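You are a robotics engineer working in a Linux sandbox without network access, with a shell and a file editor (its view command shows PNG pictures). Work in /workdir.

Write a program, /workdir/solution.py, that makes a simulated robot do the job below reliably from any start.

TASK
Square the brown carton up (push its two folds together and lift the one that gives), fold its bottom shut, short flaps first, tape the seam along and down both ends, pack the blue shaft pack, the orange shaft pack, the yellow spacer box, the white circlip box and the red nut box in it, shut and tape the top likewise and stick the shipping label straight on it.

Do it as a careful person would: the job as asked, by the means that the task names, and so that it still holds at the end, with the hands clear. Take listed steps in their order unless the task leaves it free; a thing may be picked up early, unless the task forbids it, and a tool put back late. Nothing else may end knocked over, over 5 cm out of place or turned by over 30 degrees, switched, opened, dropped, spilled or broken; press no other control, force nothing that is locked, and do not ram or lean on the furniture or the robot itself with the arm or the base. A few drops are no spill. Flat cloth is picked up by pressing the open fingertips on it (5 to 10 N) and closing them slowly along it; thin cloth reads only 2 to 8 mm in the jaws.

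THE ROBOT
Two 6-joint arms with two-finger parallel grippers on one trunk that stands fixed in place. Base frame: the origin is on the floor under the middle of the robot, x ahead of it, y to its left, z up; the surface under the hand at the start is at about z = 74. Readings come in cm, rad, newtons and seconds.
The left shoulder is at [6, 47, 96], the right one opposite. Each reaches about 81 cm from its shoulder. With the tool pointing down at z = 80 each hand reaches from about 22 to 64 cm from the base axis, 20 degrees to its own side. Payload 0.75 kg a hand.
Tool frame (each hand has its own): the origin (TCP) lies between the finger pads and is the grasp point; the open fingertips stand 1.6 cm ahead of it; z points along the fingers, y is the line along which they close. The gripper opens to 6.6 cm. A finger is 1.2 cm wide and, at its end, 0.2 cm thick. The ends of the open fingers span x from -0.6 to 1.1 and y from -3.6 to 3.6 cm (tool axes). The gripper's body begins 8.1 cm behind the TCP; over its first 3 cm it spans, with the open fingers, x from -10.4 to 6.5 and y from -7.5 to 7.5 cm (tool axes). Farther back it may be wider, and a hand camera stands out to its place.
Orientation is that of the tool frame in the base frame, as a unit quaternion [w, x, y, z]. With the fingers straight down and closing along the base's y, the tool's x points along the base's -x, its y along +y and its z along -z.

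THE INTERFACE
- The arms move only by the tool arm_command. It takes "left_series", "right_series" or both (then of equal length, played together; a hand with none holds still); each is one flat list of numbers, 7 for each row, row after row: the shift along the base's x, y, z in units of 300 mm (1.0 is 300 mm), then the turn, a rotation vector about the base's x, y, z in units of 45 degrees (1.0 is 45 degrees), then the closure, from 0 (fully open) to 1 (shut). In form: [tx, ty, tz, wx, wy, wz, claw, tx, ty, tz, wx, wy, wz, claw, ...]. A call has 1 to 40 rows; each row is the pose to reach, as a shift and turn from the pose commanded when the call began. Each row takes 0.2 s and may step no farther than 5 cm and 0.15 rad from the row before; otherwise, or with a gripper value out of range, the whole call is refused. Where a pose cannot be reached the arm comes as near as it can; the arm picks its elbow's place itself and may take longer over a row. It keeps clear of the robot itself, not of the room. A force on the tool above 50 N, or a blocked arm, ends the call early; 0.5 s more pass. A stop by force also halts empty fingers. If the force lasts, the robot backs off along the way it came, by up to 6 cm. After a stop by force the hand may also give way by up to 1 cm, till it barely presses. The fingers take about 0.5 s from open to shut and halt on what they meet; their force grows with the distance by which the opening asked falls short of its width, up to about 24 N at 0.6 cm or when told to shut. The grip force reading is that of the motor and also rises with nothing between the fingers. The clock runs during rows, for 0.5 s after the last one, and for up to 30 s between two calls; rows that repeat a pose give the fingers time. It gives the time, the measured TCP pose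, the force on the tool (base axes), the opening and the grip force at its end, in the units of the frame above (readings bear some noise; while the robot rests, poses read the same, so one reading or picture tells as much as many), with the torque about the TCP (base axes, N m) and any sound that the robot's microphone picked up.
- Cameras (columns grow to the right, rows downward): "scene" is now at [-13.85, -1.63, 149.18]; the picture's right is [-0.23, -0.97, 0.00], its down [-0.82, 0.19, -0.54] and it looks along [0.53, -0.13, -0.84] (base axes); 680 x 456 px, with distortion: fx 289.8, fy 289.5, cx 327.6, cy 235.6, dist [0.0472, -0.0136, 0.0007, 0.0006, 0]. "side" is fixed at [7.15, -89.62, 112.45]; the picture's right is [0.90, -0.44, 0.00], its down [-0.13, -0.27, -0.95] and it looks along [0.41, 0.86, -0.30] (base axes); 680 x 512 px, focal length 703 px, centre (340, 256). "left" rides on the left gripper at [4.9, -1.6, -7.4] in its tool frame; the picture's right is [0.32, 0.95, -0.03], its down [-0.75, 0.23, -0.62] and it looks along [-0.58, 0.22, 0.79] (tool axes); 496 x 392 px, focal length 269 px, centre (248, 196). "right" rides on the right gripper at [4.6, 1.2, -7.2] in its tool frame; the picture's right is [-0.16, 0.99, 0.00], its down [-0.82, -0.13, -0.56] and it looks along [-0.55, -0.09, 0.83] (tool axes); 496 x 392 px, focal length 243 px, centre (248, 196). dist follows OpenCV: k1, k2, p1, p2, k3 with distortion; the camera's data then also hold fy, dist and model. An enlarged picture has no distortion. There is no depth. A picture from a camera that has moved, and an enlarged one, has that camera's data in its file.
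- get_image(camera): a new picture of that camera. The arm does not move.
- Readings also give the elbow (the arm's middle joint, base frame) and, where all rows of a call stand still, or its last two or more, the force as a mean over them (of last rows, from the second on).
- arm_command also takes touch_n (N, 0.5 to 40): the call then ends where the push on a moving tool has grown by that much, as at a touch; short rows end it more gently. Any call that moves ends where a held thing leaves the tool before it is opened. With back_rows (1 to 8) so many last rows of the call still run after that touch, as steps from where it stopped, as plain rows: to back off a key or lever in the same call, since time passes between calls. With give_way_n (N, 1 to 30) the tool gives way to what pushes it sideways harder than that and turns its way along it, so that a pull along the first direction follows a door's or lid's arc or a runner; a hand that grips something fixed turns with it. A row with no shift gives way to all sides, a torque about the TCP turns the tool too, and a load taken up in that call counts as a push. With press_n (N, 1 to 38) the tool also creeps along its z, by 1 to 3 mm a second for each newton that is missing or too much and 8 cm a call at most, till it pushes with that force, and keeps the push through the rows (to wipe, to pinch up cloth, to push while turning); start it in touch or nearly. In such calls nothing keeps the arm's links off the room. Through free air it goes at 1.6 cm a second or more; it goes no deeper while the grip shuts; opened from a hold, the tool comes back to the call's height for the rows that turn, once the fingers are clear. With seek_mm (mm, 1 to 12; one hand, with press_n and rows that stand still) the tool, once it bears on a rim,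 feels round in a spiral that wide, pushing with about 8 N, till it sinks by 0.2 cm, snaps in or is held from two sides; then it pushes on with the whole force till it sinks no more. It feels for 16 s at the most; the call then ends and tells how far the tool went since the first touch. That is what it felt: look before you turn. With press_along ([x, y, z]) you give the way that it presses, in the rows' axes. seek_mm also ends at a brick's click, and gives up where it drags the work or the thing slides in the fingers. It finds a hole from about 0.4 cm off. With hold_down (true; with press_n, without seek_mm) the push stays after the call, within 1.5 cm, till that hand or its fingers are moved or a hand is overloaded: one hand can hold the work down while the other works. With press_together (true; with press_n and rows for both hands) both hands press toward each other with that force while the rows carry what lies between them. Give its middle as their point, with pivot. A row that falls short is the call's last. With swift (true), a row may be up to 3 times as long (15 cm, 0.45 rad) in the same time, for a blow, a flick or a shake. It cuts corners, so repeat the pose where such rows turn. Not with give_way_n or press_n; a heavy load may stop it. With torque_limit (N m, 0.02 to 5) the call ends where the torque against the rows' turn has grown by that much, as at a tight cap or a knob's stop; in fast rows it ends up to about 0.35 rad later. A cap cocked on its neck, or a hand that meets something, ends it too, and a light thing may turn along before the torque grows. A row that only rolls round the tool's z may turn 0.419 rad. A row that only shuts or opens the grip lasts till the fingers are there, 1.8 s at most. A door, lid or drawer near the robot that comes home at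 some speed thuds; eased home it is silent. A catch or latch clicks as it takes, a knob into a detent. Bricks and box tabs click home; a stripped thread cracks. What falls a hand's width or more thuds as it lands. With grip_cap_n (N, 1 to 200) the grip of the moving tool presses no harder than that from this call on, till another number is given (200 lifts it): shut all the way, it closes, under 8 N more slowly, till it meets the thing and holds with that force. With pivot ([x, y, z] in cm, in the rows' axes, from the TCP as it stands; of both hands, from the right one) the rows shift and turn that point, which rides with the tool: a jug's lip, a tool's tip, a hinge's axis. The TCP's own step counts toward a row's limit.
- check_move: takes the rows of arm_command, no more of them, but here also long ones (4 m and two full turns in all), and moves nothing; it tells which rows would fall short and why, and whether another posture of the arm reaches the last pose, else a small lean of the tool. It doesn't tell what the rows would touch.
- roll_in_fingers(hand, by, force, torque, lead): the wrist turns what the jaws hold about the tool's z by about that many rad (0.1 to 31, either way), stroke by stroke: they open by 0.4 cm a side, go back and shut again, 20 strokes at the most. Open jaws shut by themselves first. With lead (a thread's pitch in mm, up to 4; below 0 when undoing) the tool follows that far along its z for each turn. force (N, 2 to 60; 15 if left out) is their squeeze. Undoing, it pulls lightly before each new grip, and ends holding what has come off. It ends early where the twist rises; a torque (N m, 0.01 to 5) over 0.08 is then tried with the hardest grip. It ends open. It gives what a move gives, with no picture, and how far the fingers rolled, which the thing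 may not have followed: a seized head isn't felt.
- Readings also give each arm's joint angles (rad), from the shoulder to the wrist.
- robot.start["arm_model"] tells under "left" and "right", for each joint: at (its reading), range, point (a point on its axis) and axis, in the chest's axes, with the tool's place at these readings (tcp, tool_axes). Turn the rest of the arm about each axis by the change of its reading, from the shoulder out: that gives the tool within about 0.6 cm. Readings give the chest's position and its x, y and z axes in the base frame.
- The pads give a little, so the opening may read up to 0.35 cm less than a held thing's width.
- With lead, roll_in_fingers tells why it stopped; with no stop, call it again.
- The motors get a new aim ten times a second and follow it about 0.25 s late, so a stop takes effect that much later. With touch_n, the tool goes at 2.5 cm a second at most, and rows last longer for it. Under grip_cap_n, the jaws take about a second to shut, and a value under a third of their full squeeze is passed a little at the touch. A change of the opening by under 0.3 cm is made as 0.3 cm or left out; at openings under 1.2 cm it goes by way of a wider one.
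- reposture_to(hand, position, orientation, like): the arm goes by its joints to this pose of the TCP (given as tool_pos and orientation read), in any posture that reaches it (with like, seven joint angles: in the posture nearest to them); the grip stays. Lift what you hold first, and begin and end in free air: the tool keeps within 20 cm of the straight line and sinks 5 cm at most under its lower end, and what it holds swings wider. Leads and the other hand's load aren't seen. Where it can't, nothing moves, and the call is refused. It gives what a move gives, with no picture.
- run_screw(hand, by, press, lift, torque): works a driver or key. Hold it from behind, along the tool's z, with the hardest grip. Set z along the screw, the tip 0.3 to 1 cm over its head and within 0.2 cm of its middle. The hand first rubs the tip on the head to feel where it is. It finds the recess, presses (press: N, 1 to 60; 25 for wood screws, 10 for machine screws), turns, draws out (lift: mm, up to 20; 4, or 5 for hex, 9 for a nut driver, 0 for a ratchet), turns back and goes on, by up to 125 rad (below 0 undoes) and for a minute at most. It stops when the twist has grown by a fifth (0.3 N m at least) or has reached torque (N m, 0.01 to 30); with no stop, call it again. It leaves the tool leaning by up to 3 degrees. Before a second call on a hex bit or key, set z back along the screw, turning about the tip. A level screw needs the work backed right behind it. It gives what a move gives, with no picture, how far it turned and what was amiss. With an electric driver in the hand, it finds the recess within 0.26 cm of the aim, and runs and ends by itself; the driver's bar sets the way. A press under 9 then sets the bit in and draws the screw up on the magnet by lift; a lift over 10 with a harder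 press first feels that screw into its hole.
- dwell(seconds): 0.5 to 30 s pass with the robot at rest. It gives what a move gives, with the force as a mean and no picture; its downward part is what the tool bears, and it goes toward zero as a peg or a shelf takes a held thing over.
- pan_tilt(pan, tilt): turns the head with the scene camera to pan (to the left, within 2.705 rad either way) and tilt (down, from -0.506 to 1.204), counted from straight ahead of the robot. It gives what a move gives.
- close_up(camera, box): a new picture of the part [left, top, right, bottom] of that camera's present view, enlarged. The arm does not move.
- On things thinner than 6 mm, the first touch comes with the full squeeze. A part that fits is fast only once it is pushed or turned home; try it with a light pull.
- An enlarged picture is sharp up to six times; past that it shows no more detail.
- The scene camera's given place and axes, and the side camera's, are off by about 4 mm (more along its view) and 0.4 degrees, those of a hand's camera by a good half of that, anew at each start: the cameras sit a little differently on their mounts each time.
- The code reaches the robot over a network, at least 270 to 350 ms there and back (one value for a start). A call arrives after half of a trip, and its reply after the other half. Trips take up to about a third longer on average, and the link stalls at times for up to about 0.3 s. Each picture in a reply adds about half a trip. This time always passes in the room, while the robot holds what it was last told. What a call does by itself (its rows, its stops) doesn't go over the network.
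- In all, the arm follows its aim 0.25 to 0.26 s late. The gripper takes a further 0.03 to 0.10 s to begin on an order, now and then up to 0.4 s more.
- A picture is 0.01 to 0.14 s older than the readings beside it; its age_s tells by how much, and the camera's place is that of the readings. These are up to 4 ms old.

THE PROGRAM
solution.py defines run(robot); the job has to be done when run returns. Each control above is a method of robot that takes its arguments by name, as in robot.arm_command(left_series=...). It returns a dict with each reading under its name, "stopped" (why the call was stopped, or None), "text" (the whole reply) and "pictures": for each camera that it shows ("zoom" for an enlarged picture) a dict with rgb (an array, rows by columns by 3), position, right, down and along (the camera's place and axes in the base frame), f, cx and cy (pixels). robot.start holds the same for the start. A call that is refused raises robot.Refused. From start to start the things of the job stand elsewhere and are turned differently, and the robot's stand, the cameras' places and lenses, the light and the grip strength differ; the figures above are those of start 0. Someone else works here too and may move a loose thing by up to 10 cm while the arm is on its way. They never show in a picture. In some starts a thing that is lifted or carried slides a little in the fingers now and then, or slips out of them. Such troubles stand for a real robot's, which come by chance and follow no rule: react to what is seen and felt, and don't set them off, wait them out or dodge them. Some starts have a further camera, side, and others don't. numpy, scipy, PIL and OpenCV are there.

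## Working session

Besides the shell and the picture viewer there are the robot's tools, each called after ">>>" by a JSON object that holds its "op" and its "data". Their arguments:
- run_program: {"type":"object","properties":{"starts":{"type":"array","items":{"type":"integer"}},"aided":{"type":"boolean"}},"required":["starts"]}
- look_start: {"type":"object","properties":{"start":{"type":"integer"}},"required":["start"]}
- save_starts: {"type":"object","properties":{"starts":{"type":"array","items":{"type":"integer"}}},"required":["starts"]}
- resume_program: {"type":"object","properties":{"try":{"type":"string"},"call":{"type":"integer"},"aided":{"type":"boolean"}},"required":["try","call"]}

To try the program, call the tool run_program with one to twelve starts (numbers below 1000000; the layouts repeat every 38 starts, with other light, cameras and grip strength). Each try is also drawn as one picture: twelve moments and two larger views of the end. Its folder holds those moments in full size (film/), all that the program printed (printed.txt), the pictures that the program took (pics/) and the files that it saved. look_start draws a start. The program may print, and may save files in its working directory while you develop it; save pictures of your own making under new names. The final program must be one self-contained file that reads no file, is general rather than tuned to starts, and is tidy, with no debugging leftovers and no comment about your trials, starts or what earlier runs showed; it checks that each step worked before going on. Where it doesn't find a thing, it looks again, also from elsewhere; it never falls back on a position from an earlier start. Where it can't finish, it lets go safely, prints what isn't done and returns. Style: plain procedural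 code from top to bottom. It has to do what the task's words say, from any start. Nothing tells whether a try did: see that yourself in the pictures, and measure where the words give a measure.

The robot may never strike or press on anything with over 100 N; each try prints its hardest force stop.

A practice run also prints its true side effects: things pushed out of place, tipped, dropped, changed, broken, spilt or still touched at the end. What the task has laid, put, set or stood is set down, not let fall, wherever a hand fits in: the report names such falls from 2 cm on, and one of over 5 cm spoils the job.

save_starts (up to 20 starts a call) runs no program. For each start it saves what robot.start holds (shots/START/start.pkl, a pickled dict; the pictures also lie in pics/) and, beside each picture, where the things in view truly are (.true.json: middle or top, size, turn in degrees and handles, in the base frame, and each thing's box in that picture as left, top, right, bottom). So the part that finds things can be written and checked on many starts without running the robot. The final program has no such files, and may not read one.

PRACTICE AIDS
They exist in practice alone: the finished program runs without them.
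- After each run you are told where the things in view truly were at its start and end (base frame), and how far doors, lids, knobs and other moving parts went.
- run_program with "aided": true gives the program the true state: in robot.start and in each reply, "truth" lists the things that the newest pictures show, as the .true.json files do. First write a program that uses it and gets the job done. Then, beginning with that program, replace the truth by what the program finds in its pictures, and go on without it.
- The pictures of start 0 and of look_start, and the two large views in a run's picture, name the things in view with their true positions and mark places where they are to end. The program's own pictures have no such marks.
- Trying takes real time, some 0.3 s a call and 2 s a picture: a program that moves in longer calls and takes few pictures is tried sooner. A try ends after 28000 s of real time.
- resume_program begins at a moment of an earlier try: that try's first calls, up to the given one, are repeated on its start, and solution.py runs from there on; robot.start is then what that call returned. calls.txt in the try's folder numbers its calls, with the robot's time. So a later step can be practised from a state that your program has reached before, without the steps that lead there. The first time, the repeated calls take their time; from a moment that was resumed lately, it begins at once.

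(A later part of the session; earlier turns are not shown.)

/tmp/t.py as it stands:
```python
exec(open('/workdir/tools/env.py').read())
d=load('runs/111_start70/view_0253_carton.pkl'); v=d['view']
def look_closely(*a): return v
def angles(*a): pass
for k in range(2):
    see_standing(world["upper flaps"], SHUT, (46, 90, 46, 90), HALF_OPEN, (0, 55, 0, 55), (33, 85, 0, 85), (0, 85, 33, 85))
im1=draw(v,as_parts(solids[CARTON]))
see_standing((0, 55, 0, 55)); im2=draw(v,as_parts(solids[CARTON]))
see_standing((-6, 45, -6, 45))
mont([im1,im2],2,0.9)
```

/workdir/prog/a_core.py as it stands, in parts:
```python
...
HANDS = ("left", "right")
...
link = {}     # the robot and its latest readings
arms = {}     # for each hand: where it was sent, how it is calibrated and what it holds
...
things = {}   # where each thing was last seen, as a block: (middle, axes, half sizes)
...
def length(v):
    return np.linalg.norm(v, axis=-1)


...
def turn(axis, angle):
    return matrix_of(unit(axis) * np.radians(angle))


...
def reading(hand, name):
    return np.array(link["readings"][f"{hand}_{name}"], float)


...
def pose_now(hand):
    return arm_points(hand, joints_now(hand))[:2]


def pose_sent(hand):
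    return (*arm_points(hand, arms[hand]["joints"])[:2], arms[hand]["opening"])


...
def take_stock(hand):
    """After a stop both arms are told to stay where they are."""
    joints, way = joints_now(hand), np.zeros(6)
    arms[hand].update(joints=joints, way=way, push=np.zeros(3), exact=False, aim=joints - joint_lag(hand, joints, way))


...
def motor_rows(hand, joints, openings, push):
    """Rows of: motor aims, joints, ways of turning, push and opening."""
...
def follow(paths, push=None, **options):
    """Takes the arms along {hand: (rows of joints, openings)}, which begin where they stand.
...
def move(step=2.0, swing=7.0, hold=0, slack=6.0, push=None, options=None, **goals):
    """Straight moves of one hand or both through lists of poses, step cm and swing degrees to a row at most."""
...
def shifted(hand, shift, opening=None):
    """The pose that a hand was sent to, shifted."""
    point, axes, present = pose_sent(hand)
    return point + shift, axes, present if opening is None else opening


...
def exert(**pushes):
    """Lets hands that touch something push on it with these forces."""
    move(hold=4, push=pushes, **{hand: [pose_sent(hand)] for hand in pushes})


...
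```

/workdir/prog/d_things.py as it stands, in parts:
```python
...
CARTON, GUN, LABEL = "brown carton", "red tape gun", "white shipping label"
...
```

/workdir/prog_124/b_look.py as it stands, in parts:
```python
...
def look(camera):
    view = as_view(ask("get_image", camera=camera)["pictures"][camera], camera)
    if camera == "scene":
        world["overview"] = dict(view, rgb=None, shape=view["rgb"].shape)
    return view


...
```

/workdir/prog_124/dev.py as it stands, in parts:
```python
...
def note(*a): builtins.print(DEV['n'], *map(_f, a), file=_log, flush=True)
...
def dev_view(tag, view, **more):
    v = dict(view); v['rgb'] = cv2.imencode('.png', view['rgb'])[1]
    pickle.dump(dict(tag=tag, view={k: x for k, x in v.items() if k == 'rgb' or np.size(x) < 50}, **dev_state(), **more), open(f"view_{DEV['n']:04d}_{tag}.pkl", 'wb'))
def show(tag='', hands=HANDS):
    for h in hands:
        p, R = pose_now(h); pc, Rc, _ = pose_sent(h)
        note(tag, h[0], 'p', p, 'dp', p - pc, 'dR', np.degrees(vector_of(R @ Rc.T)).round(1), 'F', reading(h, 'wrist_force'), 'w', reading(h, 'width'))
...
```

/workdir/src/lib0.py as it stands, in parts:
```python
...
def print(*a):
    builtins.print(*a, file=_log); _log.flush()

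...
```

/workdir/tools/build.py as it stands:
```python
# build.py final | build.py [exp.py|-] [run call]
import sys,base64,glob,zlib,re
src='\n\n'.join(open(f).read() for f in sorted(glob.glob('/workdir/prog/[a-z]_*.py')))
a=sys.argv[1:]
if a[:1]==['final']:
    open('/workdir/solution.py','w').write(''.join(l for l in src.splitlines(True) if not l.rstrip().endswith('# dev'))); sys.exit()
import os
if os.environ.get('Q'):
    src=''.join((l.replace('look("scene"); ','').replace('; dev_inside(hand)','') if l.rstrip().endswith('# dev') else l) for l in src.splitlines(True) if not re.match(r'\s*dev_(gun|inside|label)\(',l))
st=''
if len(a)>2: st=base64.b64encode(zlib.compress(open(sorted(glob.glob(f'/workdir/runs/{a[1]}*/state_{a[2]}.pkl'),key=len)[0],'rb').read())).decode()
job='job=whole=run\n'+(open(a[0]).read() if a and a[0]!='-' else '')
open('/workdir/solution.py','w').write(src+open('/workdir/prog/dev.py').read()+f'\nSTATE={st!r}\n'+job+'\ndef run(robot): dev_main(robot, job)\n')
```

```bash
cd /workdir; for d in runs/129_start*; do echo "== $d"; grep -E 'TROUBLE|CKPT creased| (rolled|closed|opened|back) (r|carton)' $d/log.txt | sed -E 's/ +/ /g' | cut -c1-220; done; grep -E 'CKPT|RETRY|SWING|RESQ' runs/129_start177/log.txt | cut -c1-150
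```

```text
== runs/129_start170
209 CKPT creased t 454.00 cpu 57.24
215 rolled r p [ 41.22 -25.12 95.96] dp [ 0.15 -0.14 -0.2 ] dR [ 1.3 -2.5 1.5] F [-9.1 -4.2 19.4] w 6.37
216 closed r p [ 41.97 -24.99 94.39] dp [-0.34 0.61 0.14] dR [ 1.4 -0.1 0.9] F [-9.7 1.9 25.8] w 2.56
218 closed carton (33.50 -21.40 88.30) -50.00 90 {backB:71.0 backwall:87.7 frontB:64.8 leftB:94.3 leftwall:92.3 rightB:93.2 rightwall:92.3}
219 opened r p [ 41.93 -24.22 96.49] dp [-0.13 0.12 0.27] dR [-0.2 0.4 0.4] F [-3.2 -1.7 -3.7] w 6.56
220 back r p [ 43.85 -26.64 96.65] dp [-0.13 0.01 -0.01] dR [-0.2 0.1 -0.1] F [-11.9 -0.6 0. ] w 6.59
221 back carton (33.60 -21.30 88.30) -50.00 90 {backB:71.0 backwall:87.7 frontB:36.3 leftB:93.6 leftwall:92.3 rightwall:92.3}
== runs/129_start177
351 CKPT creased t 832.50 cpu 75.38
357 rolled r p [ 40.5 -24.8 96. ] dp [ 0.02 0.24 -0.03] dR [ 1.5 -1.9 1.8] F [-10.9 -1.4 20.1] w 6.35
358 closed r p [ 41.18 -24.93 94.2 ] dp [-0.28 0.73 0.08] dR [0.4 0.2 0.5] F [-13.4 5.7 23.6] w 2.13
360 closed carton (31.30 -21.30 88.10) -55.00 90 {backB:72.5 backwall:87.7 frontB:75.2 leftB:93.9 leftwall:92.3 rightB:93.5 rightwall:92.3}
361 opened r p [ 39.69 -24.61 96.14] dp [-0.01 0.31 0.06] dR [ 0.4 -0.1 0. ] F [ 9.5 1.1 -2.2] w 6.61
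362 back r p [ 41.49 -27.44 96.65] dp [ 0.08 -0.05 0.12] dR [0.2 0.2 0.1] F [-10.7 0. 0.3] w 6.61
363 back carton (31.00 -21.40 88.10) -56.00 90 {backB:72.7 backwall:87.7 frontB:40.8 leftB:93.8 leftwall:92.3 rightwall:92.3}
== runs/129_start178
257 CKPT creased t 589.70 cpu 52.52
263 rolled r p [ 39.01 -24.37 95.16] dp [-0.12 0.31 -0.35] dR [ 1.2 -1.8 1.9] F [-12.8 -1.9 18.2] w 6.22
264 closed r p [ 40.01 -24.37 93.55] dp [-0.39 0.77 -0.05] dR [-0. 0.4 0.6] F [-12. 4. 24.1] w 2.43
266 closed carton (31.50 -20.80 87.70) -53.00 90 {backB:72.2 backwall:87.7 frontB:70.2 leftB:94.4 leftwall:92.3 rightB:93.8 rightwall:92.3}
267 opened r p [ 39.11 -24.03 95.78] dp [-0.06 0.25 0.22] dR [ 0.1 -0.2 0.1] F [10.3 3.6 -1.6] w 6.54
268 back r p [ 41. -26.79 95.82] dp [ 0.03 -0.11 -0.19] dR [0. 0. 0.] F [-10.8 -0.1 -0.7] w 6.56
269 back carton (31.40 -20.70 87.70) -53.00 90 {backB:72.5 backwall:87.8 frontB:37.3 leftB:93.4 leftwall:92.2 rightwall:92.2}
== runs/129_start180
215 CKPT creased t 478.10 cpu 55.10
221 rolled r p [ 39.13 -24.81 94.92] dp [-0.11 0.22 -0.29] dR [ 1.2 -1.8 1.6] F [-11. -3.4 16.7] w 6.37
222 closed r p [ 39.84 -24.85 93.11] dp [-0.35 0.73 -0.19] dR [0.3 0.2 0.7] F [-8.1 5.2 21.1] w 2.26
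224 closed carton (30.60 -21.00 87.40) -56.00 90 {backB:71.9 backwall:87.7 frontB:73.5 leftB:93.9 leftwall:92.3 rightB:93.7 rightwall:92.3}
225 opened r p [ 38.4 -24.76 95.1 ] dp [ 0.02 0.2 -0.16] dR [-0.1 0.3 -0. ] F [11.4 2. -3.4] w 6.6
226 back r p [ 40.08 -27.39 95.77] dp [0.01 0.05 0.06] dR [ 0.1 -0. 0. ] F [-10.7 0.3 0.1] w 6.6
227 back carton (30.30 -21.10 87.40) -56.00 90 {backB:72.1 backwall:87.7 frontB:39.3 leftB:93.8 leftwall:92.3 rightB:93.6 rightwall:92.3}
138 CKPT making room t 271.10 cpu 29.52
163 CKPT squaring the carton up t 338.90 cpu 33.43
306 CKPT standing it on its top t 697.70 cpu 67.96
319 CKPT laying the tape gun ready t 743.70 cpu 69.46
333 CKPT bringing the carton to the taping place t 780.70 cpu 70.13
344 CKPT shutting and taping its bottom t 803.10 cpu 71.16
351 CKPT creased t 832.50 cpu 75.38
359 CKPT  t 854.00 cpu 76.36
363 CKPT end t 859.60 cpu 76.42
```

```bash
cd /workdir && sed -n 209,221p runs/129_start170/calls.txt | tr '\n' ';'; echo; python3 - <<'EOF'
import glob,re
for d in sorted(glob.glob('/workdir/runs/12[46]_start*')):
    L=[l.split() for l in open(d+'/calls.txt') if l[0].isdigit()]
    T=[float(l[1]) for l in L]; N=[l[3] for l in L]; dt=[0]+[round(b-a,1) for a,b in zip(T,T[1:])]
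    out=[]
    for i in range(len(L)-12):
        if N[i]=='close_up' and all(n=='arm_command' for n in N[i+1:i+5]) and 3.8<dt[i+1]<5.5 and 1.6<dt[i+2]<2.4 and 4.3<dt[i+3]<5.8 and 3<dt[i+4]<4.6:
            out.append(f'{L[i][0]}: '+' '.join((str(dt[k]) if N[k]=='arm_command' else N[k][0].upper()) for k in range(i+1,i+11)))
    print(d[-12:],' | '.join(out))
EOF
```

```text
209 454.0 s arm_command;210 458.1 s arm_command;211 460.7 s arm_command;212 461.1 s close_up;213 465.4 s arm_command;214 467.2 s arm_command;215 471.8 s arm_command;216 475.8 s arm_command;217 476.1 s close_up;218 477.0 s get_image;219 479.4 s arm_command;220 481.0 s arm_command;221 481.3 s get_image;
124_start116 256: 3.9 1.9 4.7 3.4 C 3.0 3.0 C 5.5 3.9 | 563: 3.9 1.9 4.8 3.2 1.2 1.1 C 3.0 2.9 C
124_start117 229: 4.1 1.8 4.9 3.4 1.0 1.1 C 2.9 2.8 C
124_start118 332: 4.7 1.8 4.7 3.4 1.8 1.9 1.5 1.0 1.1 1.0
124_start119 
124_start121 319: 4.1 2.0 4.8 3.7 1.0 1.1 C 2.9 2.9 C | 629: 4.0 1.9 4.9 3.4 1.5 1.1 C 2.8 2.9 C
124_start122 248: 4.5 1.8 4.6 3.6 1.0 1.0 C 2.9 2.8 C
124_start123 206: 4.1 1.9 4.7 3.7 1.3 C 3.3 2.9 C 5.4
124_start124 
124_start125 262: 4.5 1.9 4.8 3.6 1.2 C 2.8 3.1 C 5.9
124_start127 
124_start129 
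124_start133 286: 4.6 2.0 4.9 3.5 1.0 C 3.0 2.9 C 5.3 | 565: 4.1 1.9 4.7 3.5 1.1 C 2.6 2.9 C 5.5
126_start153 226: 4.3 2.0 4.8 4.1 1.1 C 1.9 1.0 2.3 2.9
126_start166 208: 4.1 1.9 4.7 3.3 C 2.7 2.9 C 5.7 3.9
126_start169 262: 4.4 2.0 4.6 3.4 C 2.9 2.9 C 5.3 3.8
126_start170 216: 4.5 1.9 4.8 3.6 1.0 C 2.9 2.9 1.2 1.9
126_start172 
126_start173 240: 3.9 1.8 4.6 3.2 1.2 1.0 C 3.0 2.8 C
126_start174 224: 4.8 2.1 4.7 3.3 C 3.0 2.8 C 5.5 3.9 | 552: 3.9 1.9 5.1 3.3 C 2.8 2.9 C 5.5 3.9
126_start175 
126_start177 289: 4.5 1.9 4.7 3.5 1.2 1.1 C 2.9 2.8 1.2
126_start178 266: 4.4 1.9 4.7 3.4 1.6 1.0 C 3.2 2.9 1.4
126_start179 
126_start180 218: 4.1 1.9 4.8 3.4 1.2 C 2.8 2.7 1.7 1.8 | 580: 3.9 1.8 4.6 3.3 1.0 1.0 C 2.7 2.8 C
```

```bash
cd /workdir && sed -n 140,240p prog/f_square.py; awk '$1>=163 && $1<=306' runs/129_start177/log.txt | grep -vE 'carton fit' | sed -E 's/ +/ /g' | cut -c1-150 | head -70
```

```text
        note("drag", short, [reading(hand, "wrist_force") for hand in HANDS])  # dev
        routes = {hand: [(point + short[hand] * Z, *rest) for point, *rest in routes[hand]] for hand in HANDS}
        along(routes, 1, 2, hold=4, push=dict.fromkeys(HANDS, -6 * Z))
        show("dragging")  # dev
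        along(routes, 2, -1, step=1, swing=3)
        exert(left=0 * Z, right=0 * Z)
        along(routes, -1, None)
        things[CARTON] = (*lying_frame(*places[-1][0][:2], yaw_of(places[-1][1][:, 0]), angle), CARTON_HALF)
    return True


def take_folds(fold, u, angle, plan, height, force):
    """Brings the hands to the folds. Of a flat carton, they push these together and lift the right one.

    Gives the corner angle that the carton has then, or None if it has been moved or did not give.
    It gives only if the right fingertips push close to the crease; height is how far above it they aim.
    """
    first = {hand: poses[0] for hand, poses in raising_routes(fold, u, angle, *plan).items()}

    def at(hand, back, up=0.0):
        return first[hand][0] - SIDE[hand] * back * u + (up + height * (hand == "right")) * Z, *first[hand][1:]

    def lifted(more):
        return {"left": [first["left"]], "right": [against_right_fold(fold, u, angle + more, height - 0.15, plan[-1])]}

    def ahead(hand):
        return (pose_now(hand)[0] - pose_sent(hand)[0]) @ u * SIDE[hand]

    def gives():
        exert(left=force * u, right=-force * u)
        note("push", force, pose_now("left")[0][2] - fold[2], pose_now("right")[0][2] - fold[2] - 0.56, [ahead(hand) for hand in HANDS])  # dev
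        if ahead("left") + ahead("right") < 1.8:
            move(step=0.5, **lifted(14))
            if see_lying(fold, u, angle + np.array([14, 0, 7, 22]), (0, 5))[2] > angle + 7:
                move(step=1, push={"left": 4 * u, "right": -4 * u}, **lifted(22))
                return True
        move(step=0.5, push=dict.fromkeys(HANDS, 0 * u), **lifted(3))
        return False

    for hand, poses in raising_routes(fold, u, angle, *plan).items():
        travel(hand, [at(hand, 1.3, 6)] + poses)
    with_both(at, [(1.3, 2)])
    if length(see_lying(fold, u, [angle])[0] - fold) < 0.6:
        move(step=0.6, left=[at("left", back) for back in (0.5, 0, 0)], right=[at("right", *row) for row in ((1.4, 0.4), (0.9,), (-0.1,))])
        if angle > 12:
            return angle
        note("touch", height, pose_now("left")[0][2] - fold[2], pose_now("right")[0][2] - fold[2] - 0.56, ahead("right"))  # dev
        stuck_on_mat = ahead("right") < -0.8
        if not stuck_on_mat and gives():
            return angle + 22
    with_both(at, [(1.3, 1), (1.3, 6)])
    return None


def raise_fold(fold, u, angle, plan):
    """Opens the carton between the hands until the right hand alone can hold it. Gives its left fold, u and corner angle."""
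    routes = raising_routes(fold, u, angle, *plan)
    along(routes, 1, 9, step=1, push={"left": u, "right": -u})
    along(routes, 9, None, step=0.6, push={"right": -8 * Z - 2 * u})
    show("forked")  # dev
    place = fold + plan[0] * u
    held = see_lying(place, u, (PAST_UPRIGHT, 70, 40), (0, 3))[2] > 93
    if not held:
        move(step=1, push={"right": 0 * Z}, right=[shifted("right", 6 * Z + u)])
    move(step=1, push={"left": 0 * u}, left=leaving_left_fold(place, u))
    park("left")
    return see_lying(place, u, (PAST_UPRIGHT, 115, 70, 40))


def lean_over(fold, u, angle, seconds):
    """The right hand, astride the right fold, leans the carton to the left as far as it goes until the creases have set."""
    move(step=0.8, push={"right": -4 * Z}, right=[astride_right_fold(fold, u, leaning) for leaning in np.linspace(angle + 4, 135, 8)])
    ask("dwell", seconds=seconds)
    look("scene"); angles("over"); show("over", ["right"])  # dev
    move(step=0.8, push={"right": 0 * Z}, right=[astride_right_fold(fold, u, leaning) for leaning in np.linspace(130, 90, 9)])
    move(step=1, right=[astride_right_fold(fold, u, 84, up) for up in (1, 5)])


def square_up():
    """Opens the flat carton, and folds it on past upright until it stays square."""
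    tries = world.setdefault("pushes to try", list(zip((-0.2, -0.03, -0.4, 0.12, -0.55, -0.3), (15, 15, 15, 22, 22, 22))))
    for _ in range(12):
        (middle, axes, _), angle = things[CARTON], world["corner angle"]
        fold = (middle - (HALF_LENGTH + HALF_WIDTH * cos_sin(angle)[0]) * axes[:, 0]) * FLAT + (world["table"] + MAT + BOARD) * Z
        fold, u, angle = see_lying(fold, axes[:, 0], (angle, 90, 2, 22, 45, 70, 110))
        if angle > 86:
            return
        room, plan = squaring_plan(fold, u, angle)
        if room > 0.1 or angle > 30 or not drag_to_roomier_place(fold, u, angle, room):
            if room < -1:
                raise Trouble("the hands have no room at the carton's folds")
            tries.append(tries.pop(0))
            height, force = tries[-1]
            opened = take_folds(fold, u, angle, plan, height - 0.5 * (12 < angle < 54), force)
            if opened:
                fold, u, held = raise_fold(fold, u, opened, plan)
                if held > 90:
                    lean_over(fold, u, held, 4 if angle < 65 else min(3 * (90 - angle), 30))
        free_hands()
    raise Trouble("the carton does not stay square")
163 CKPT squaring the carton up t 338.90 cpu 33.43
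164 carton (41.40 -7.20 75.10) -65.00 0 {}
164 roomiest 5.07 (20 0) 1.52 33 1.87 8 inf
168 carton (41.40 -7.20 75.10) -65.00 0 {backwall:178.0 leftwall:2.0 rightwall:2.0}
169 touch -0.20 -0.15 -0.06 -0.08
170 push 15 -0.16 0.03 (-0.14 -0.03)
172 carton (41.70 -7.60 75.10) -65.00 0 {backwall:178.0 leftwall:2.0 rightwall:2.0}
186 carton (41.70 -7.60 75.10) -65.00 0 {}
186 roomiest 5.38 (20 0) 1.75 29 1.59 6 inf
190 carton (41.70 -7.60 75.10) -65.00 0 {backwall:178.0 leftwall:2.0 rightwall:2.0}
191 touch -0.03 -0.15 0.22 0.05
192 push 15 -0.11 0.24 (-0.15 0.01)
194 carton (42.00 -8.20 75.10) -65.00 0 {backwall:178.0 leftwall:2.0 rightwall:2.0}
208 carton (42.00 -8.20 75.10) -65.00 0 {}
208 roomiest 5.79 (20 0) 2.06 25 1.82 6 inf
212 carton (42.00 -8.20 75.10) -65.00 0 {backwall:178.0 leftwall:2.0 rightwall:2.0}
213 touch -0.40 -0.15 -0.55 -0.00
214 push 15 -0.12 -0.45 (-0.15 0.07)
216 carton (41.80 -7.90 76.40) -66.00 5 {backwall:177.9 leftwall:2.1 rightwall:2.1}
231 carton (41.90 -8.00 75.10) -65.00 0 {}
231 roomiest 5.63 (20 0) 1.62 29 1.79 6 inf
235 carton (41.90 -8.00 75.10) -65.00 0 {backwall:178.0 leftwall:2.0 rightwall:2.0}
236 touch 0.12 -0.16 0.13 -0.15
237 push 22 -0.07 0.20 (-0.16 0.01)
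239 carton (42.20 -8.80 75.10) -65.00 0 {backwall:178.0 leftwall:2.0 rightwall:2.0}
253 carton (42.20 -8.80 75.10) -65.00 0 {}
253 roomiest 5.64 (20 0) 1.67 25 1.83 6 inf
257 carton (42.20 -8.80 75.10) -65.00 0 {backwall:178.0 leftwall:2.0 rightwall:2.0}
258 touch -0.55 -0.13 -0.60 -0.15
259 push 22 -0.06 -0.58 (-0.04 0.06)
261 carton (42.00 -8.50 76.40) -65.00 5 {backwall:178.0 leftwall:2.0 rightwall:2.0}
276 carton (42.10 -8.70 75.10) -65.00 0 {}
276 roomiest 5.70 (20 0) 1.82 25 1.85 6 inf
280 carton (42.10 -8.70 75.10) -65.00 0 {backwall:178.0 leftwall:2.0 rightwall:2.0}
281 touch -0.30 -0.16 -0.20 -0.13
282 push 22 -0.10 -0.08 (0.00 -0.14)
284 carton (42.10 -8.50 75.10) -66.00 0 {backwall:164.1 leftwall:16.0 rightwall:15.9}
287 forked l p [38.74 -0.51 75.91] dp [-0.18 0.25 -0.35] dR [0.5 0.5 0. ] F [ 1.5 -2.1 2.7] w 0.0
287 forked r p [ 47.06 -22.93 92.32] dp [0.08 0.27 1.64] dR [ 0.8 -2. 0.2] F [ 2.4 0. 11. ] w 6.5
288 carton (44.80 -13.10 75.60) -64.00 2 {backwall:81.9 leftwall:98.1 rightwall:98.1}
291 carton (44.80 -13.10 75.10) -64.00 0 {backwall:83.7 rightwall:96.3}
293 over carton (45.60 -13.50 75.10) -62.00 0 {backwall:45.0 rightwall:135.0}
293 over r p [ 44.42 -16.09 86.44] dp [ 0.07 -0.12 0.15] dR [ 0.3 0.5 -0.6] F [ 1.1 -3.1 11.6] w 6.61
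306 carton (45.50 -13.80 75.10) -62.00 0 {}
306 CKPT standing it on its top t 697.70 cpu 67.96
306 roomiest left 1.84 (37 16)
306 roomiest right 2.96 (19 10)
```

```bash
cd /workdir && for d in runs/110_start26 runs/123_start* runs/120_start*; do echo -n "$(basename $d) "; awk '/ rolled r/{n=$1; s=""} /left the tool/{match($0,/row [0-9]+ \((left|right)/); s=s" "substr($0,RSTART+4,RLENGTH-4)} / closed r/{printf "[+%d %s w%s] ", $1-n, s, $NF; n=$1; s=""}' $d/log.txt; echo; done; awk '$1>=286 && $1<=300' runs/110_start26/log.txt | sed -E 's/ +/ /g' | cut -c1-200
```

```text
110_start26 [+3  12 (right w2.08] [+2  w2.0] 
123_start38 [+4  12 (left 1 (left w2.31] [+2  w2.41] 
123_start62 [+4  11 (left w2.29] [+2  w2.35] 
123_start68 [+3  12 (left w2.1] [+4  11 (left w2.29] 
123_start69 [+3  12 (right w2.11] [+2  w2.35] 
123_start71 [+3  12 (right w2.05] [+4  11 (left w2.05] 
123_start72 [+3  12 (left w2.28] [+3  12 (left w2.3] 
123_start73 [+3  12 (left w2.08] [+2  w2.27] 
123_start74 [+4  12 (right w2.06] [+2  w2.27] 
123_start75 [+3  12 (left w2.31] [+4  11 (left w2.38] 
123_start82 [+3  12 (left w2.39] [+2  w2.49] 
123_start88 [+5  11 (right 1 (left w2.07] [+2  w2.42] 
123_start92 [+3  12 (left w2.27] [+2  w1.95] 
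120_start39 [+3  13 (left w2.12] [+2  w2.42] 
120_start52 [+3  12 (right w2.11] [+3  12 (left w2.33] 
120_start55 [+2  w2.27] [+3  12 (left w2.48] 
120_start56 [+2  w2.4] [+4  11 (left w2.34] 
120_start58 [+2  w2.28] [+2  w2.38] 
120_start60 [+2  w2.18] [+3  12 (left w2.09] 
120_start61 [+2  w2.63] [+2  w2.39] 
120_start62 [+5  11 (left 1 (right w2.07] [+2  w1.93] 
120_start63 [+3  13 (right w2.07] [+2  w2.33] 
120_start65 [+4  8 (left w2.52] [+2  w2.4] 
120_start67 [+2  w2.37] [+2  w2.12] 
120_start70 [+4  11 (left w2.04] [+4  11 (left w2.4] 
289 carton fit [ 37.73 -16.65 -51.92 88.9 0.26 43.98 0.33 55. ] 0.88 0.87
289 carton (30.80 -21.50 87.70) -52.00 90 {leftB:54.8 rightB:58.4}
292 rolled l p [35.11 -8.01 95.01] dp [-0.57 -0.04 -0.22] dR [-1.8 2.8 1.1] F [-2.1 8.7 20.7] w 6.38
292 rolled r p [ 39.56 -24.72 95.17] dp [ 0.15 0.32 -0.06] dR [ 1.8 -2.5 1.4] F [-7.9 -1.6 20.5] w 6.4
293 carton (30.40 -21.20 87.70) -53.00 90 {backB:42.4 frontB:42.7 leftB:93.5 rightB:93.9}
294 ! (stopped in row 12 (right hand): the held thing left the tool; the commanded pose is now the measured one)
295 closed l p [34.77 -7.64 93.3 ] dp [-0.14 -0.08 -0.02] dR [ 0.2 -0. -0.1] F [ 7.3 -17. 11.5] w 2.35
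295 closed r p [ 40.3 -24.99 93.41] dp [-0.24 0.75 0.1 ] dR [ 1.6 -0.5 0.9] F [ 0.2 8.2 10.6] w 2.08
296 carton fit [ 37.59 -16.35 -54.33 91.96 70.36 90.01 72.28 90. ] 1.00 0.76
296 carton (30.70 -21.20 87.70) -54.00 90 {backB:72.3 backwall:87.7 frontB:73.1 leftB:93.2 leftwall:92.3 rightB:92.9 rightwall:92.3}
296 CKPT t 694.80 cpu 66.36
298 ! (stopped in row 10 (right hand): the arm was blocked; the commanded pose is now the measured one)
299 TROUBLE stopped in row 10 (right hand): the arm was blocked; the commanded pose is now the measured one (seal:2045 fold_shut:1689 press_long_flaps_down:1657 leave_long_flap:1652 move:505 follow:37
299 CKPT trouble t 702.40 cpu 66.39
```

```bash
cd /workdir && cat > exp/stick2.py <<'EOF'
def adopt(robot, push, opening):
    link['readings']={k:v for k,v in robot.start.items() if k.startswith(HANDS)}
    note(robot.start['stopped'])
    for h in HANDS:
        take_stock(h); a=arms[h]; a['opening']=opening; a['push']=push*Z
        a['aim']=motor_rows(h,np.array([a['joints']]*2),np.full(2,opening),None)[0,:6]
    show('start'); note([reading(h,'finger_force') for h in HANDS])
def job(robot):
    adopt(robot, PUSH, OPENING); h='right'
    dev_view('c', look('right')); look('scene'); angles('start')
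    u=things[CARTON][1][:,0]; y=pose_sent(h)[1][:,1]
    move(step=0.4, hold=1, push={h: 0 * Z}, right=[shifted(h,(6.6-OPENING)/2*y+0.05*Z,6.6)]); show('opened',[h])
    move(step=1, right=[shifted(h,0.43*Z),shifted(h,0.45*Z+3*u)])
    show('back',[h]); look('scene'); angles('back')
EOF
(echo "PUSH,OPENING=0,2.2"; cat exp/stick2.py) > exp/t.py; Q=1 python3 tools/build.py exp/t.py 129_start170 217
```

```text
(no output)
```

>>> {"op": "resume_program", "data": {"try": "126_start170", "call": 220, "aided": true}}

```text
start 170: the program ran to its end; ended at 507 s after 5 calls; force stops 0; side effects: ct carton left bottom is still touched; ct carton back bottom is still touched; ct carton right bottom is still touched; ct carton front bottom is still touched; picture: runs/130_start170/film.png
truly, at the start (base frame, cm): brown carton middle [45.3, -2.2, 75.3], turned -93.0 degrees; blue shaft pack middle [66.9, 10.7, 76.3], turned 87.0 degrees; brown carton inside top [40.9, -1.9, 83.5], turned -93.0 degrees; orange shaft pack middle [68.2, -20.2, 76.3], turned -88.0 degrees; yellow spacer box middle [34.3, 21.1, 76.7], turned 40.0 degrees; white circlip box middle [42.2, 34.2, 76.7], turned -139.0 degrees; red nut box middle [51.0, 41.7, 76.7], turned -150.0 degrees; shipping label middle [54.0, 30.7, 82.4], turned -102.0 degrees; label feeder middle [56.6, 30.2, 78.7], turned -102.0 degrees; brown carton front bottom flap middle [36.2, -1.7, 75.3], turned to 0.0 degrees (shut 90.0, open 0.0); brown carton left bottom flap middle [36.9, 3.8, 76.0], turned to 0.0 degrees (shut 90.0, open 0.0); brown carton back bottom flap middle [35.3, -17.6, 76.2], turned to 0.0 degrees (shut 90.0, open 0.0); brown carton left wall middle [45.6, 3.3, 76.0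], turned to 2.0 degrees (shut 90.0, open 0.0); brown carton back wall middle [44.4, -18.1, 76.2], turned to 178.0 degrees (shut 90.0, open 0.0); brown carton front top flap middle [54.4, -2.7, 75.3], turned to 0.0 degrees (shut 90.0, open 0.0); brown carton left top flap middle [54.3, 2.9, 76.0], turned to 0.0 degrees (shut 90.0, open 0.0)
truly, at the end (base frame, cm): brown carton middle [33.2, -21.3, 88.3], turned -55.0 degrees; blue shaft pack middle [66.9, 10.7, 76.3], turned 87.0 degrees; brown carton inside top [39.9, -16.6, 92.7], turned -55.0 degrees; orange shaft pack middle [68.2, -20.2, 76.3], turned -88.0 degrees; yellow spacer box middle [34.3, 21.1, 76.7], turned 40.0 degrees; white circlip box middle [42.2, 34.2, 76.7], turned -139.0 degrees; red nut box middle [51.0, 41.7, 76.7], turned -150.0 degrees; shipping label middle [54.0, 30.7, 82.4], turned -102.0 degrees; brown carton left bottom flap middle [34.3, -8.3, 92.7], turned to 92.9 degrees (shut 90.0, open 0.0); brown carton right bottom flap middle [45.1, -24.3, 93.0], turned to 88.6 degrees (shut 90.0, open 0.0); brown carton left wall middle [31.8, -5.1, 88.3], turned to 92.3 degrees (shut 90.0, open 0.0); brown carton right wall middle [47.5, -27.5, 88.3], turned to 92.3 degrees (shut 90.0, open 0.0); brown carton back bottom flap middle [43.0, -13.6, 94.6], turned to 72.3 degrees (shut 90.0, open 0.0); brown carton front bottom flap middle [35.3, -19.8, 96.4], turned to 40.4 degrees (shut 90.0, open 0.0); brown carton back wall middle [46.2, -11.4, 88.2], turned to 87.7 degrees (shut 90.0, open 0.0); brown carton left top flap middle [31.8, -5.1, 79.5], turned to 0.0 degrees (shut 90.0, open 0.0)
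truly, parts that move: brown carton front bottom flap turns from 90 (shut) to 0 (open) degrees: 0 at the start, 0 to 72 on the way, 40.4 at the end; brown carton left bottom flap turns from 90 (shut) to 0 (open) degrees: 0 at the start, -14.3 to 103.1 on the way, 92.9 at the end; brown carton back bottom flap turns from 90 (shut) to 0 (open) degrees: 0 at the start, -0.3 to 72.7 on the way, 72.3 at the end; brown carton left wall turns from 90 (shut) to 0 (open) degrees: 2 at the start, 2 to 135 on the way, 92.3 at the end; brown carton back wall turns from 90 (shut) to 0 (open) degrees: 178 at the start, 45 to 178 on the way, 87.7 at the end; brown carton front top flap turns from 90 (shut) to 0 (open) degrees: 0 at the start, -3.8 to 1 on the way, -1.1 at the end; brown carton left top flap turns from 90 (shut) to 0 (open) degrees: 0 at the start, 0 to 0 on the way, 0 at the end; brown carton back top flap turns from 90 (shut) to 0 (open) degrees: 0 at the start, 0 to 8.2 on the way, 8.2 at the end
```

```bash
cd /workdir; sed -E 's/ +/ /g' runs/130*/log.txt | cut -c1-220
```

```text
217 stopped in row 13 (right hand): the held thing left the tool; the commanded pose is now the measured one
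217 start l p [37.17 -7.77 94.25] dp [0. 0. 0.] dR [0. 0. 0.] F [0.2 0.3 2. ] w 2.37
217 start r p [ 42.55 -24.92 94.42] dp [0. 0. 0.] dR [0. 0. 0.] F [-2.1 -2.8 0.2] w 2.11
217 (12.4 28.3)
219 start carton (33.30 -21.20 88.30) -55.00 90 {backB:72.7 backwall:87.8 frontB:71.8 leftB:93.4 leftwall:92.2 rightwall:92.2}
220 opened r p [ 41.49 -24.57 96.4 ] dp [-0.09 -0.12 0.01] dR [-0.4 0.9 -0.4] F [13.6 0. 0.6] w 6.59
221 back r p [ 43.27 -26.65 96.54] dp [-0.23 0.1 -0.29] dR [-1. 1. -0.3] F [-13.7 1. 1.7] w 6.59
222 back carton (33.20 -21.30 88.30) -55.00 90 {backB:72.3 backwall:87.7 frontB:40.4 leftB:92.9 leftwall:92.3 rightwall:92.3}
222 CKPT end t 506.70 cpu 0.63
```

```bash
cd /workdir && cat > exp/t.py <<'EOF'
exec(open('/workdir/exp/stick2.py').read()) if 0 else None
EOF
(cat exp/stick2.py; cat <<'EOF'
def job(robot):
    adopt(robot, 0, 2.2); h='right'
    u=things[CARTON][1][:,0]; y=pose_sent(h)[1][:,1]; home=pose_sent(h)
    for rows,force in ((5,26),(5,26),(1,15),(1,26),(1,26),(1,30),(1,34)):
        for k in HANDS: pass
        follow({k:(np.array([arms[k]['joints']]*(rows+1)),np.full(rows+1,2.2)) for k in HANDS},{k:-force*Z for k in HANDS})
        show(f'pushed {rows} {force}',[h])
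        move(step=0.4, hold=1, push={h: 0 * Z}, right=[shifted(h,2.2*y+0.05*Z,6.6)])
        wide=pose_sent(h)
        move(step=1, right=[shifted(h,0.43*Z),shifted(h,0.45*Z+2*u)])
        show('back',[h])
        if length(pose_now(h)[0]-pose_sent(h)[0])>1: note('STUCK'); break
        move(step=1,right=[shifted(h,-2*u),wide]); move(step=0.3,hold=2,right=[home]); exert(left=0*Z)
    look('scene'); angles('back')
EOF
) > exp/t.py; Q=1 python3 tools/build.py exp/t.py 129_start170 217
```

```text
(no output)
```

>>> {"op": "resume_program", "data": {"try": "126_start170", "call": 220, "aided": true}}

```text
start 170: the program ran to its end; ended at 555 s after 28 calls; force stops 0; side effects: ct carton left bottom is still touched; ct carton back bottom is still touched; ct carton right bottom is still touched; ct carton front bottom is still touched; picture: runs/131_start170/film.png
truly, at the start (base frame, cm): brown carton middle [45.3, -2.2, 75.3], turned -93.0 degrees; blue shaft pack middle [66.9, 10.7, 76.3], turned 87.0 degrees; brown carton inside top [40.9, -1.9, 83.5], turned -93.0 degrees; orange shaft pack middle [68.2, -20.2, 76.3], turned -88.0 degrees; yellow spacer box middle [34.3, 21.1, 76.7], turned 40.0 degrees; white circlip box middle [42.2, 34.2, 76.7], turned -139.0 degrees; red nut box middle [51.0, 41.7, 76.7], turned -150.0 degrees; shipping label middle [54.0, 30.7, 82.4], turned -102.0 degrees; label feeder middle [56.6, 30.2, 78.7], turned -102.0 degrees; brown carton front bottom flap middle [36.2, -1.7, 75.3], turned to 0.0 degrees (shut 90.0, open 0.0); brown carton left bottom flap middle [36.9, 3.8, 76.0], turned to 0.0 degrees (shut 90.0, open 0.0); brown carton back bottom flap middle [35.3, -17.6, 76.2], turned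 to 0.0 degrees (shut 90.0, open 0.0); brown carton left wall middle [45.6, 3.3, 76.0], turned to 2.0 degrees (shut 90.0, open 0.0); brown carton back wall middle [44.4, -18.1, 76.2], turned to 178.0 degrees (shut 90.0, open 0.0); brown carton front top flap middle [54.4, -2.7, 75.3], turned to 0.0 degrees (shut 90.0, open 0.0); brown carton left top flap middle [54.3, 2.9, 76.0], turned to 0.0 degrees (shut 90.0, open 0.0)
truly, at the end (base frame, cm): brown carton middle [33.5, -21.5, 88.3], turned -55.0 degrees; blue shaft pack middle [66.9, 10.7, 76.3], turned 87.0 degrees; brown carton inside top [40.1, -16.8, 92.8], turned -55.0 degrees; orange shaft pack middle [68.2, -20.2, 76.3], turned -88.0 degrees; yellow spacer box middle [34.3, 21.1, 76.7], turned 40.0 degrees; white circlip box middle [42.2, 34.2, 76.7], turned -139.0 degrees; red nut box middle [51.0, 41.7, 76.7], turned -150.0 degrees; shipping label middle [54.0, 30.7, 82.4], turned -102.0 degrees; brown carton left bottom flap middle [34.5, -8.6, 92.7], turned to 93.8 degrees (shut 90.0, open 0.0); brown carton right bottom flap middle [45.4, -24.4, 93.0], turned to 89.8 degrees (shut 90.0, open 0.0); brown carton left wall middle [32.0, -5.4, 88.2], turned to 92.3 degrees (shut 90.0, open 0.0); brown carton front bottom flap middle [35.7, -19.9, 96.4], turned to 41.6 degrees (shut 90.0, open 0.0); brown carton back bottom flap middle [43.2, -13.7, 94.5], turned to 73.5 degrees (shut 90.0, open 0.0); brown carton right wall middle [47.9, -27.6, 88.3], turned to 92.3 degrees (shut 90.0, open 0.0); brown carton back wall middle [46.4, -11.5, 88.3], turned to 87.7 degrees (shut 90.0, open 0.0); brown carton left top flap middle [32.1, -5.4, 79.5], turned to 0.0 degrees (shut 90.0, open 0.0)
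truly, parts that move: brown carton front bottom flap turns from 90 (shut) to 0 (open) degrees: 0 at the start, 0 to 72.8 on the way, 41.6 at the end; brown carton left bottom flap turns from 90 (shut) to 0 (open) degrees: 0 at the start, 0 to 93.8 on the way, 93.8 at the end; brown carton back bottom flap turns from 90 (shut) to 0 (open) degrees: 0 at the start, 0 to 73.6 on the way, 73.5 at the end; brown carton left wall turns from 90 (shut) to 0 (open) degrees: 2 at the start, 2 to 92.3 on the way, 92.3 at the end; brown carton back wall turns from 90 (shut) to 0 (open) degrees: 178 at the start, 87.7 to 178 on the way, 87.7 at the end; brown carton front top flap turns from 90 (shut) to 0 (open) degrees: 0 at the start, 0 to 0 on the way, 0 at the end; brown carton left top flap turns from 90 (shut) to 0 (open) degrees: 0 at the start, 0 to 0 on the way, 0 at the end; brown carton right bottom flap turns from 90 (shut) to 0 (open) degrees: 91.9 at the start, 88.5 to 93.1 on the way, 89.8 at the end
```

```bash
cd /workdir; sed -E 's/ +/ /g' runs/131*/log.txt | cut -c1-220
```

```text
217 stopped in row 13 (right hand): the held thing left the tool; the commanded pose is now the measured one
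217 start l p [37.17 -7.77 94.25] dp [0. 0. 0.] dR [0. 0. 0.] F [0.2 0.3 2. ] w 2.37
217 start r p [ 42.55 -24.92 94.42] dp [0. 0. 0.] dR [0. 0. 0.] F [-2.1 -2.8 0.2] w 2.11
217 (12.4 28.3)
218 pushed 5 26 r p [ 42.55 -24.92 94.3 ] dp [-0. -0. -0.12] dR [ 0.1 -0. 0.1] F [-6.1 -0.5 18.9] w 2.05
220 back r p [ 42.76 -25.98 96.53] dp [-0.11 0.01 -0.31] dR [-1.1 1. -0.3] F [-13.5 0.6 1.1] w 6.59
224 pushed 5 26 r p [ 42.48 -24.45 94.39] dp [-0.07 0.47 -0.02] dR [0.2 0.4 0.3] F [-5.3 3.4 30.2] w 2.3
226 back r p [ 42.77 -26.04 96.5 ] dp [-0.09 -0.06 -0.34] dR [-1.3 1.1 -0.4] F [-12.4 -1.1 -0.6] w 6.59
230 pushed 1 15 r p [ 42.52 -24.54 94.41] dp [-0.03 0.38 -0.01] dR [0.2 0.4 0. ] F [-2.5 2.5 17.3] w 2.3
232 back r p [ 42.64 -25.79 96.56] dp [-0.23 0.2 -0.27] dR [-0.9 1. 0.3] F [-13.9 0.1 1.4] w 6.59
236 pushed 1 26 r p [ 42.56 -24.37 94.75] dp [0.01 0.55 0.33] dR [ 0.9 -0.2 -0.1] F [-8.7 2.2 26.4] w 2.3
238 back r p [ 42.62 -26.08 96.49] dp [-0.24 -0.1 -0.35] dR [-1.3 1.1 -0.3] F [-12. -0.1 -0.7] w 6.59
242 pushed 1 26 r p [ 42.51 -24.52 94.41] dp [-0.04 0.4 -0. ] dR [0.2 0.3 0.1] F [-11.3 3.2 26.5] w 2.3
244 back r p [ 41.77 -24.1 96.44] dp [-1.1 1.89 -0.4 ] dR [-0.1 1.8 1.6] F [-22.2 16.9 -4. ] w 6.53
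244 STUCK
245 back carton (33.50 -21.50 88.30) -55.00 90 {backB:73.5 backwall:87.7 frontB:41.6 leftB:93.8 leftwall:92.3 rightwall:92.3}
245 CKPT end t 554.80 cpu 0.75
```

```bash
cd /workdir && (cat exp/stick2.py; cat <<'EOF'
def job(robot):
    h='right'
    u,w=things[CARTON][1][:,0],things[CARTON][1][:,1]
    move(step=1,right=[shifted(h,-2*u)]); home=pose_sent(h); show('home',[h])
    low=home[0]-3.3*home[1][:,1]
    def turned(axis,angle,shift=0): 
        R=turn(axis,angle)@home[1]; return low+shift+3.3*R[:,1],R,6.6
    def test(tag):
        show(tag,[h]); look('scene'); angles(tag); here=pose_sent(h)
        move(step=1,right=[shifted(h,2*u)]); show('  back',[h])
        if length(pose_now(h)[0]-pose_sent(h)[0])<1: look('scene'); angles('FREE'); 1/0
        move(step=1,swing=4,right=[here,home])
    move(step=1,swing=4,right=[turned(w,-15)]); test('steeper')
    move(step=1,swing=4,right=[turned(home[1][:,2],-35)]); test('roll')
    move(step=1,swing=4,right=[turned(w,0,1.5*w)]); test('aside')
    move(step=1,swing=4,right=[turned(w,0,-1.5*u)]); test('forward')
    move(step=1,swing=4,right=[turned(w,0,2*Z)]); test('up')
    move(step=1,swing=4,right=[turned(w,-30)]); test('steeper 30')
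    move(step=1,swing=4,right=[turned(w,12,Z)]); test('flatter')
EOF
) > exp/t.py; Q=1 python3 tools/build.py exp/t.py 131_start170 245; tail -1 runs/131_start170/calls.txt; python3 - <<'EOF'
exec(open('/workdir/tools/env.py').read())
EOF
cat tools/env.py | head -20
```

```text
248 555.2 s get_image
# exec this: program namespace for offline work
import os,sys,glob
os.makedirs('/tmp/dry',exist_ok=True); os.chdir('/tmp/dry')
for _p in sorted(glob.glob('/workdir/prog/[a-z]_*.py'))+['/workdir/prog/dev.py']: exec(compile(open(_p).read(),_p,'exec'))
os.chdir('/workdir'); STATE=''
def note(*a): print(*map(_f,a))
def dev_view(*a,**k): pass
def load(f,state=True):
    d=pickle.load(open(f,'rb'))
    if 'view' in d: d['view']['rgb']=cv2.imdecode(d['view']['rgb'],1)
    if state:
        for k in ('arms','world','solids','things','DEV','link'): globals()[k].clear(); globals()[k].update(d.get(k,{}))
        world.setdefault('weights',dict(LIKELY_WEIGHTS))
        if len(solids.get(LABEL,()))>=2: note_place(LABEL,things[LABEL])
    return d
def mont(ims,cols,scale=1,out='/workdir/v/a.png'):
    ims=[cv2.resize(i,None,fx=scale,fy=scale,interpolation=cv2.INTER_AREA if scale<1 else cv2.INTER_LINEAR) for i in ims]; h=max(i.shape[0] for i in ims); w=max(i.shape[1] for i in ims)
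    M=np.zeros((h*((len(ims)-1)//cols+1),w*cols,3),np.uint8)
    for k,i in enumerate(ims): M[k//cols*h:k//cols*h+i.shape[0],k%cols*w:k%cols*w+i.shape[1]]=i if i.ndim==3 else i[...,None]
    cv2.imwrite(out,M[...,::-1])
```

>>> {"op": "resume_program", "data": {"try": "131_start170", "call": 248, "aided": true}}

```text
start 170: the program ran to its end; ended at 568 s after 9 calls; force stops 0; side effects: ct carton left bottom is still touched; ct carton back bottom is still touched; ct carton right bottom is still touched; picture: runs/132_start170/film.png
truly, at the start (base frame, cm): brown carton middle [45.3, -2.2, 75.3], turned -93.0 degrees; blue shaft pack middle [66.9, 10.7, 76.3], turned 87.0 degrees; brown carton inside top [40.9, -1.9, 83.5], turned -93.0 degrees; orange shaft pack middle [68.2, -20.2, 76.3], turned -88.0 degrees; yellow spacer box middle [34.3, 21.1, 76.7], turned 40.0 degrees; white circlip box middle [42.2, 34.2, 76.7], turned -139.0 degrees; red nut box middle [51.0, 41.7, 76.7], turned -150.0 degrees; shipping label middle [54.0, 30.7, 82.4], turned -102.0 degrees; label feeder middle [56.6, 30.2, 78.7], turned -102.0 degrees; brown carton front bottom flap middle [36.2, -1.7, 75.3], turned to 0.0 degrees (shut 90.0, open 0.0); brown carton left bottom flap middle [36.9, 3.8, 76.0], turned to 0.0 degrees (shut 90.0, open 0.0); brown carton back bottom flap middle [35.3, -17.6, 76.2], turned to 0.0 degrees (shut 90.0, open 0.0); brown carton left wall middle [45.6, 3.3, 76.0], turned to 2.0 degrees (shut 90.0, open 0.0); brown carton back wall middle [44.4, -18.1, 76.2], turned to 178.0 degrees (shut 90.0, open 0.0); brown carton front top flap middle [54.4, -2.7, 75.3], turned to 0.0 degrees (shut 90.0, open 0.0); brown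 carton left top flap middle [54.3, 2.9, 76.0], turned to 0.0 degrees (shut 90.0, open 0.0)
truly, at the end (base frame, cm): brown carton middle [33.8, -21.8, 88.3], turned -53.0 degrees; blue shaft pack middle [66.9, 10.7, 76.3], turned 87.0 degrees; orange shaft pack middle [68.2, -20.2, 76.3], turned -88.0 degrees; yellow spacer box middle [34.3, 21.1, 76.7], turned 40.0 degrees; white circlip box middle [42.2, 34.2, 76.7], turned -139.0 degrees; red nut box middle [51.0, 41.7, 76.7], turned -150.0 degrees; shipping label middle [54.0, 30.7, 82.4], turned -102.0 degrees; brown carton left bottom flap middle [34.4, -8.8, 92.7], turned to 93.7 degrees (shut 90.0, open 0.0); brown carton right bottom flap middle [45.8, -24.4, 92.9], turned to 90.0 degrees (shut 90.0, open 0.0); brown carton left wall middle [31.8, -5.7, 88.3], turned to 92.3 degrees (shut 90.0, open 0.0); brown carton back bottom flap middle [43.3, -13.7, 94.5], turned to 72.8 degrees (shut 90.0, open 0.0); brown carton right wall middle [48.4, -27.5, 88.3], turned to 92.3 degrees (shut 90.0, open 0.0); brown carton front bottom flap middle [35.9, -20.2, 96.4], turned to 40.7 degrees (shut 90.0, open 0.0); brown carton back wall middle [46.4, -11.4, 88.3], turned to 87.7 degrees (shut 90.0, open 0.0); brown carton left top flap middle [31.8, -5.7, 79.5], turned to 0.0 degrees (shut 90.0, open 0.0); brown carton right top flap middle [48.4, -27.5, 79.5], turned to -0.0 degrees (shut 90.0, open 0.0)
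truly, parts that move: brown carton front bottom flap turns from 90 (shut) to 0 (open) degrees: 0 at the start, 0 to 72.8 on the way, 40.7 at the end; brown carton left bottom flap turns from 90 (shut) to 0 (open) degrees: 0 at the start, 0 to 94 on the way, 93.7 at the end; brown carton back bottom flap turns from 90 (shut) to 0 (open) degrees: 0 at the start, 0 to 73.6 on the way, 72.8 at the end; brown carton left wall turns from 90 (shut) to 0 (open) degrees: 2 at the start, 2 to 92.3 on the way, 92.3 at the end; brown carton back wall turns from 90 (shut) to 0 (open) degrees: 178 at the start, 87.7 to 178 on the way, 87.7 at the end; brown carton front top flap turns from 90 (shut) to 0 (open) degrees: 0 at the start, 0 to 0 on the way, 0 at the end; brown carton left top flap turns from 90 (shut) to 0 (open) degrees: 0 at the start, 0 to 0 on the way, 0 at the end; brown carton right bottom flap turns from 90 (shut) to 0 (open) degrees: 91.9 at the start, 88.5 to 93.1 on the way, 90 at the end
```

```bash
cd /workdir; sed -E 's/ +/ /g; s/ (back|left|right)wall:[0-9.]+//g' runs/132*/log.txt | cut -c1-170
```

```text
246 home r p [ 41.42 -24.12 96.48] dp [-0.16 0.33 -0.36] dR [-0.4 0.5 0.2] F [14.3 3.1 -1.7] w 6.59
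247 steeper r p [ 41.1 -23.55 95.99] dp [-0.04 0.37 -0.37] dR [-0.3 1.8 -2. ] F [14.1 5.6 -1.9] w 6.59
248 steeper carton (33.30 -21.70 88.30) -55.00 90 {backB:72.8 frontB:47.1 leftB:93.8}
249 back r p [ 41.55 -23.56 96.14] dp [-0.86 1.9 -0.22] dR [0.5 0.9 0.7] F [-18.4 12.8 -4.9] w 6.56
251 roll r p [ 40.62 -25.63 96.05] dp [0.11 0.24 0.09] dR [-0.8 2.1 -1.9] F [12.7 3.3 1.1] w 6.59
252 roll carton (33.60 -22.00 88.30) -53.00 90 {backB:69.9 frontB:40.7 leftB:94.0}
253 back r p [ 41.62 -27.09 95.88] dp [-0.17 0.32 -0.08] dR [-0.4 0.3 0.5] F [-12.7 2.3 2.3] w 6.56
254 FREE carton (33.80 -21.80 88.30) -53.00 90 {backB:72.8 frontB:40.7 leftB:93.7}
254 CRASH ZeroDivisionError division by zero (job:2960 test:2957)
254 CKPT end t 567.40 cpu 0.51
```

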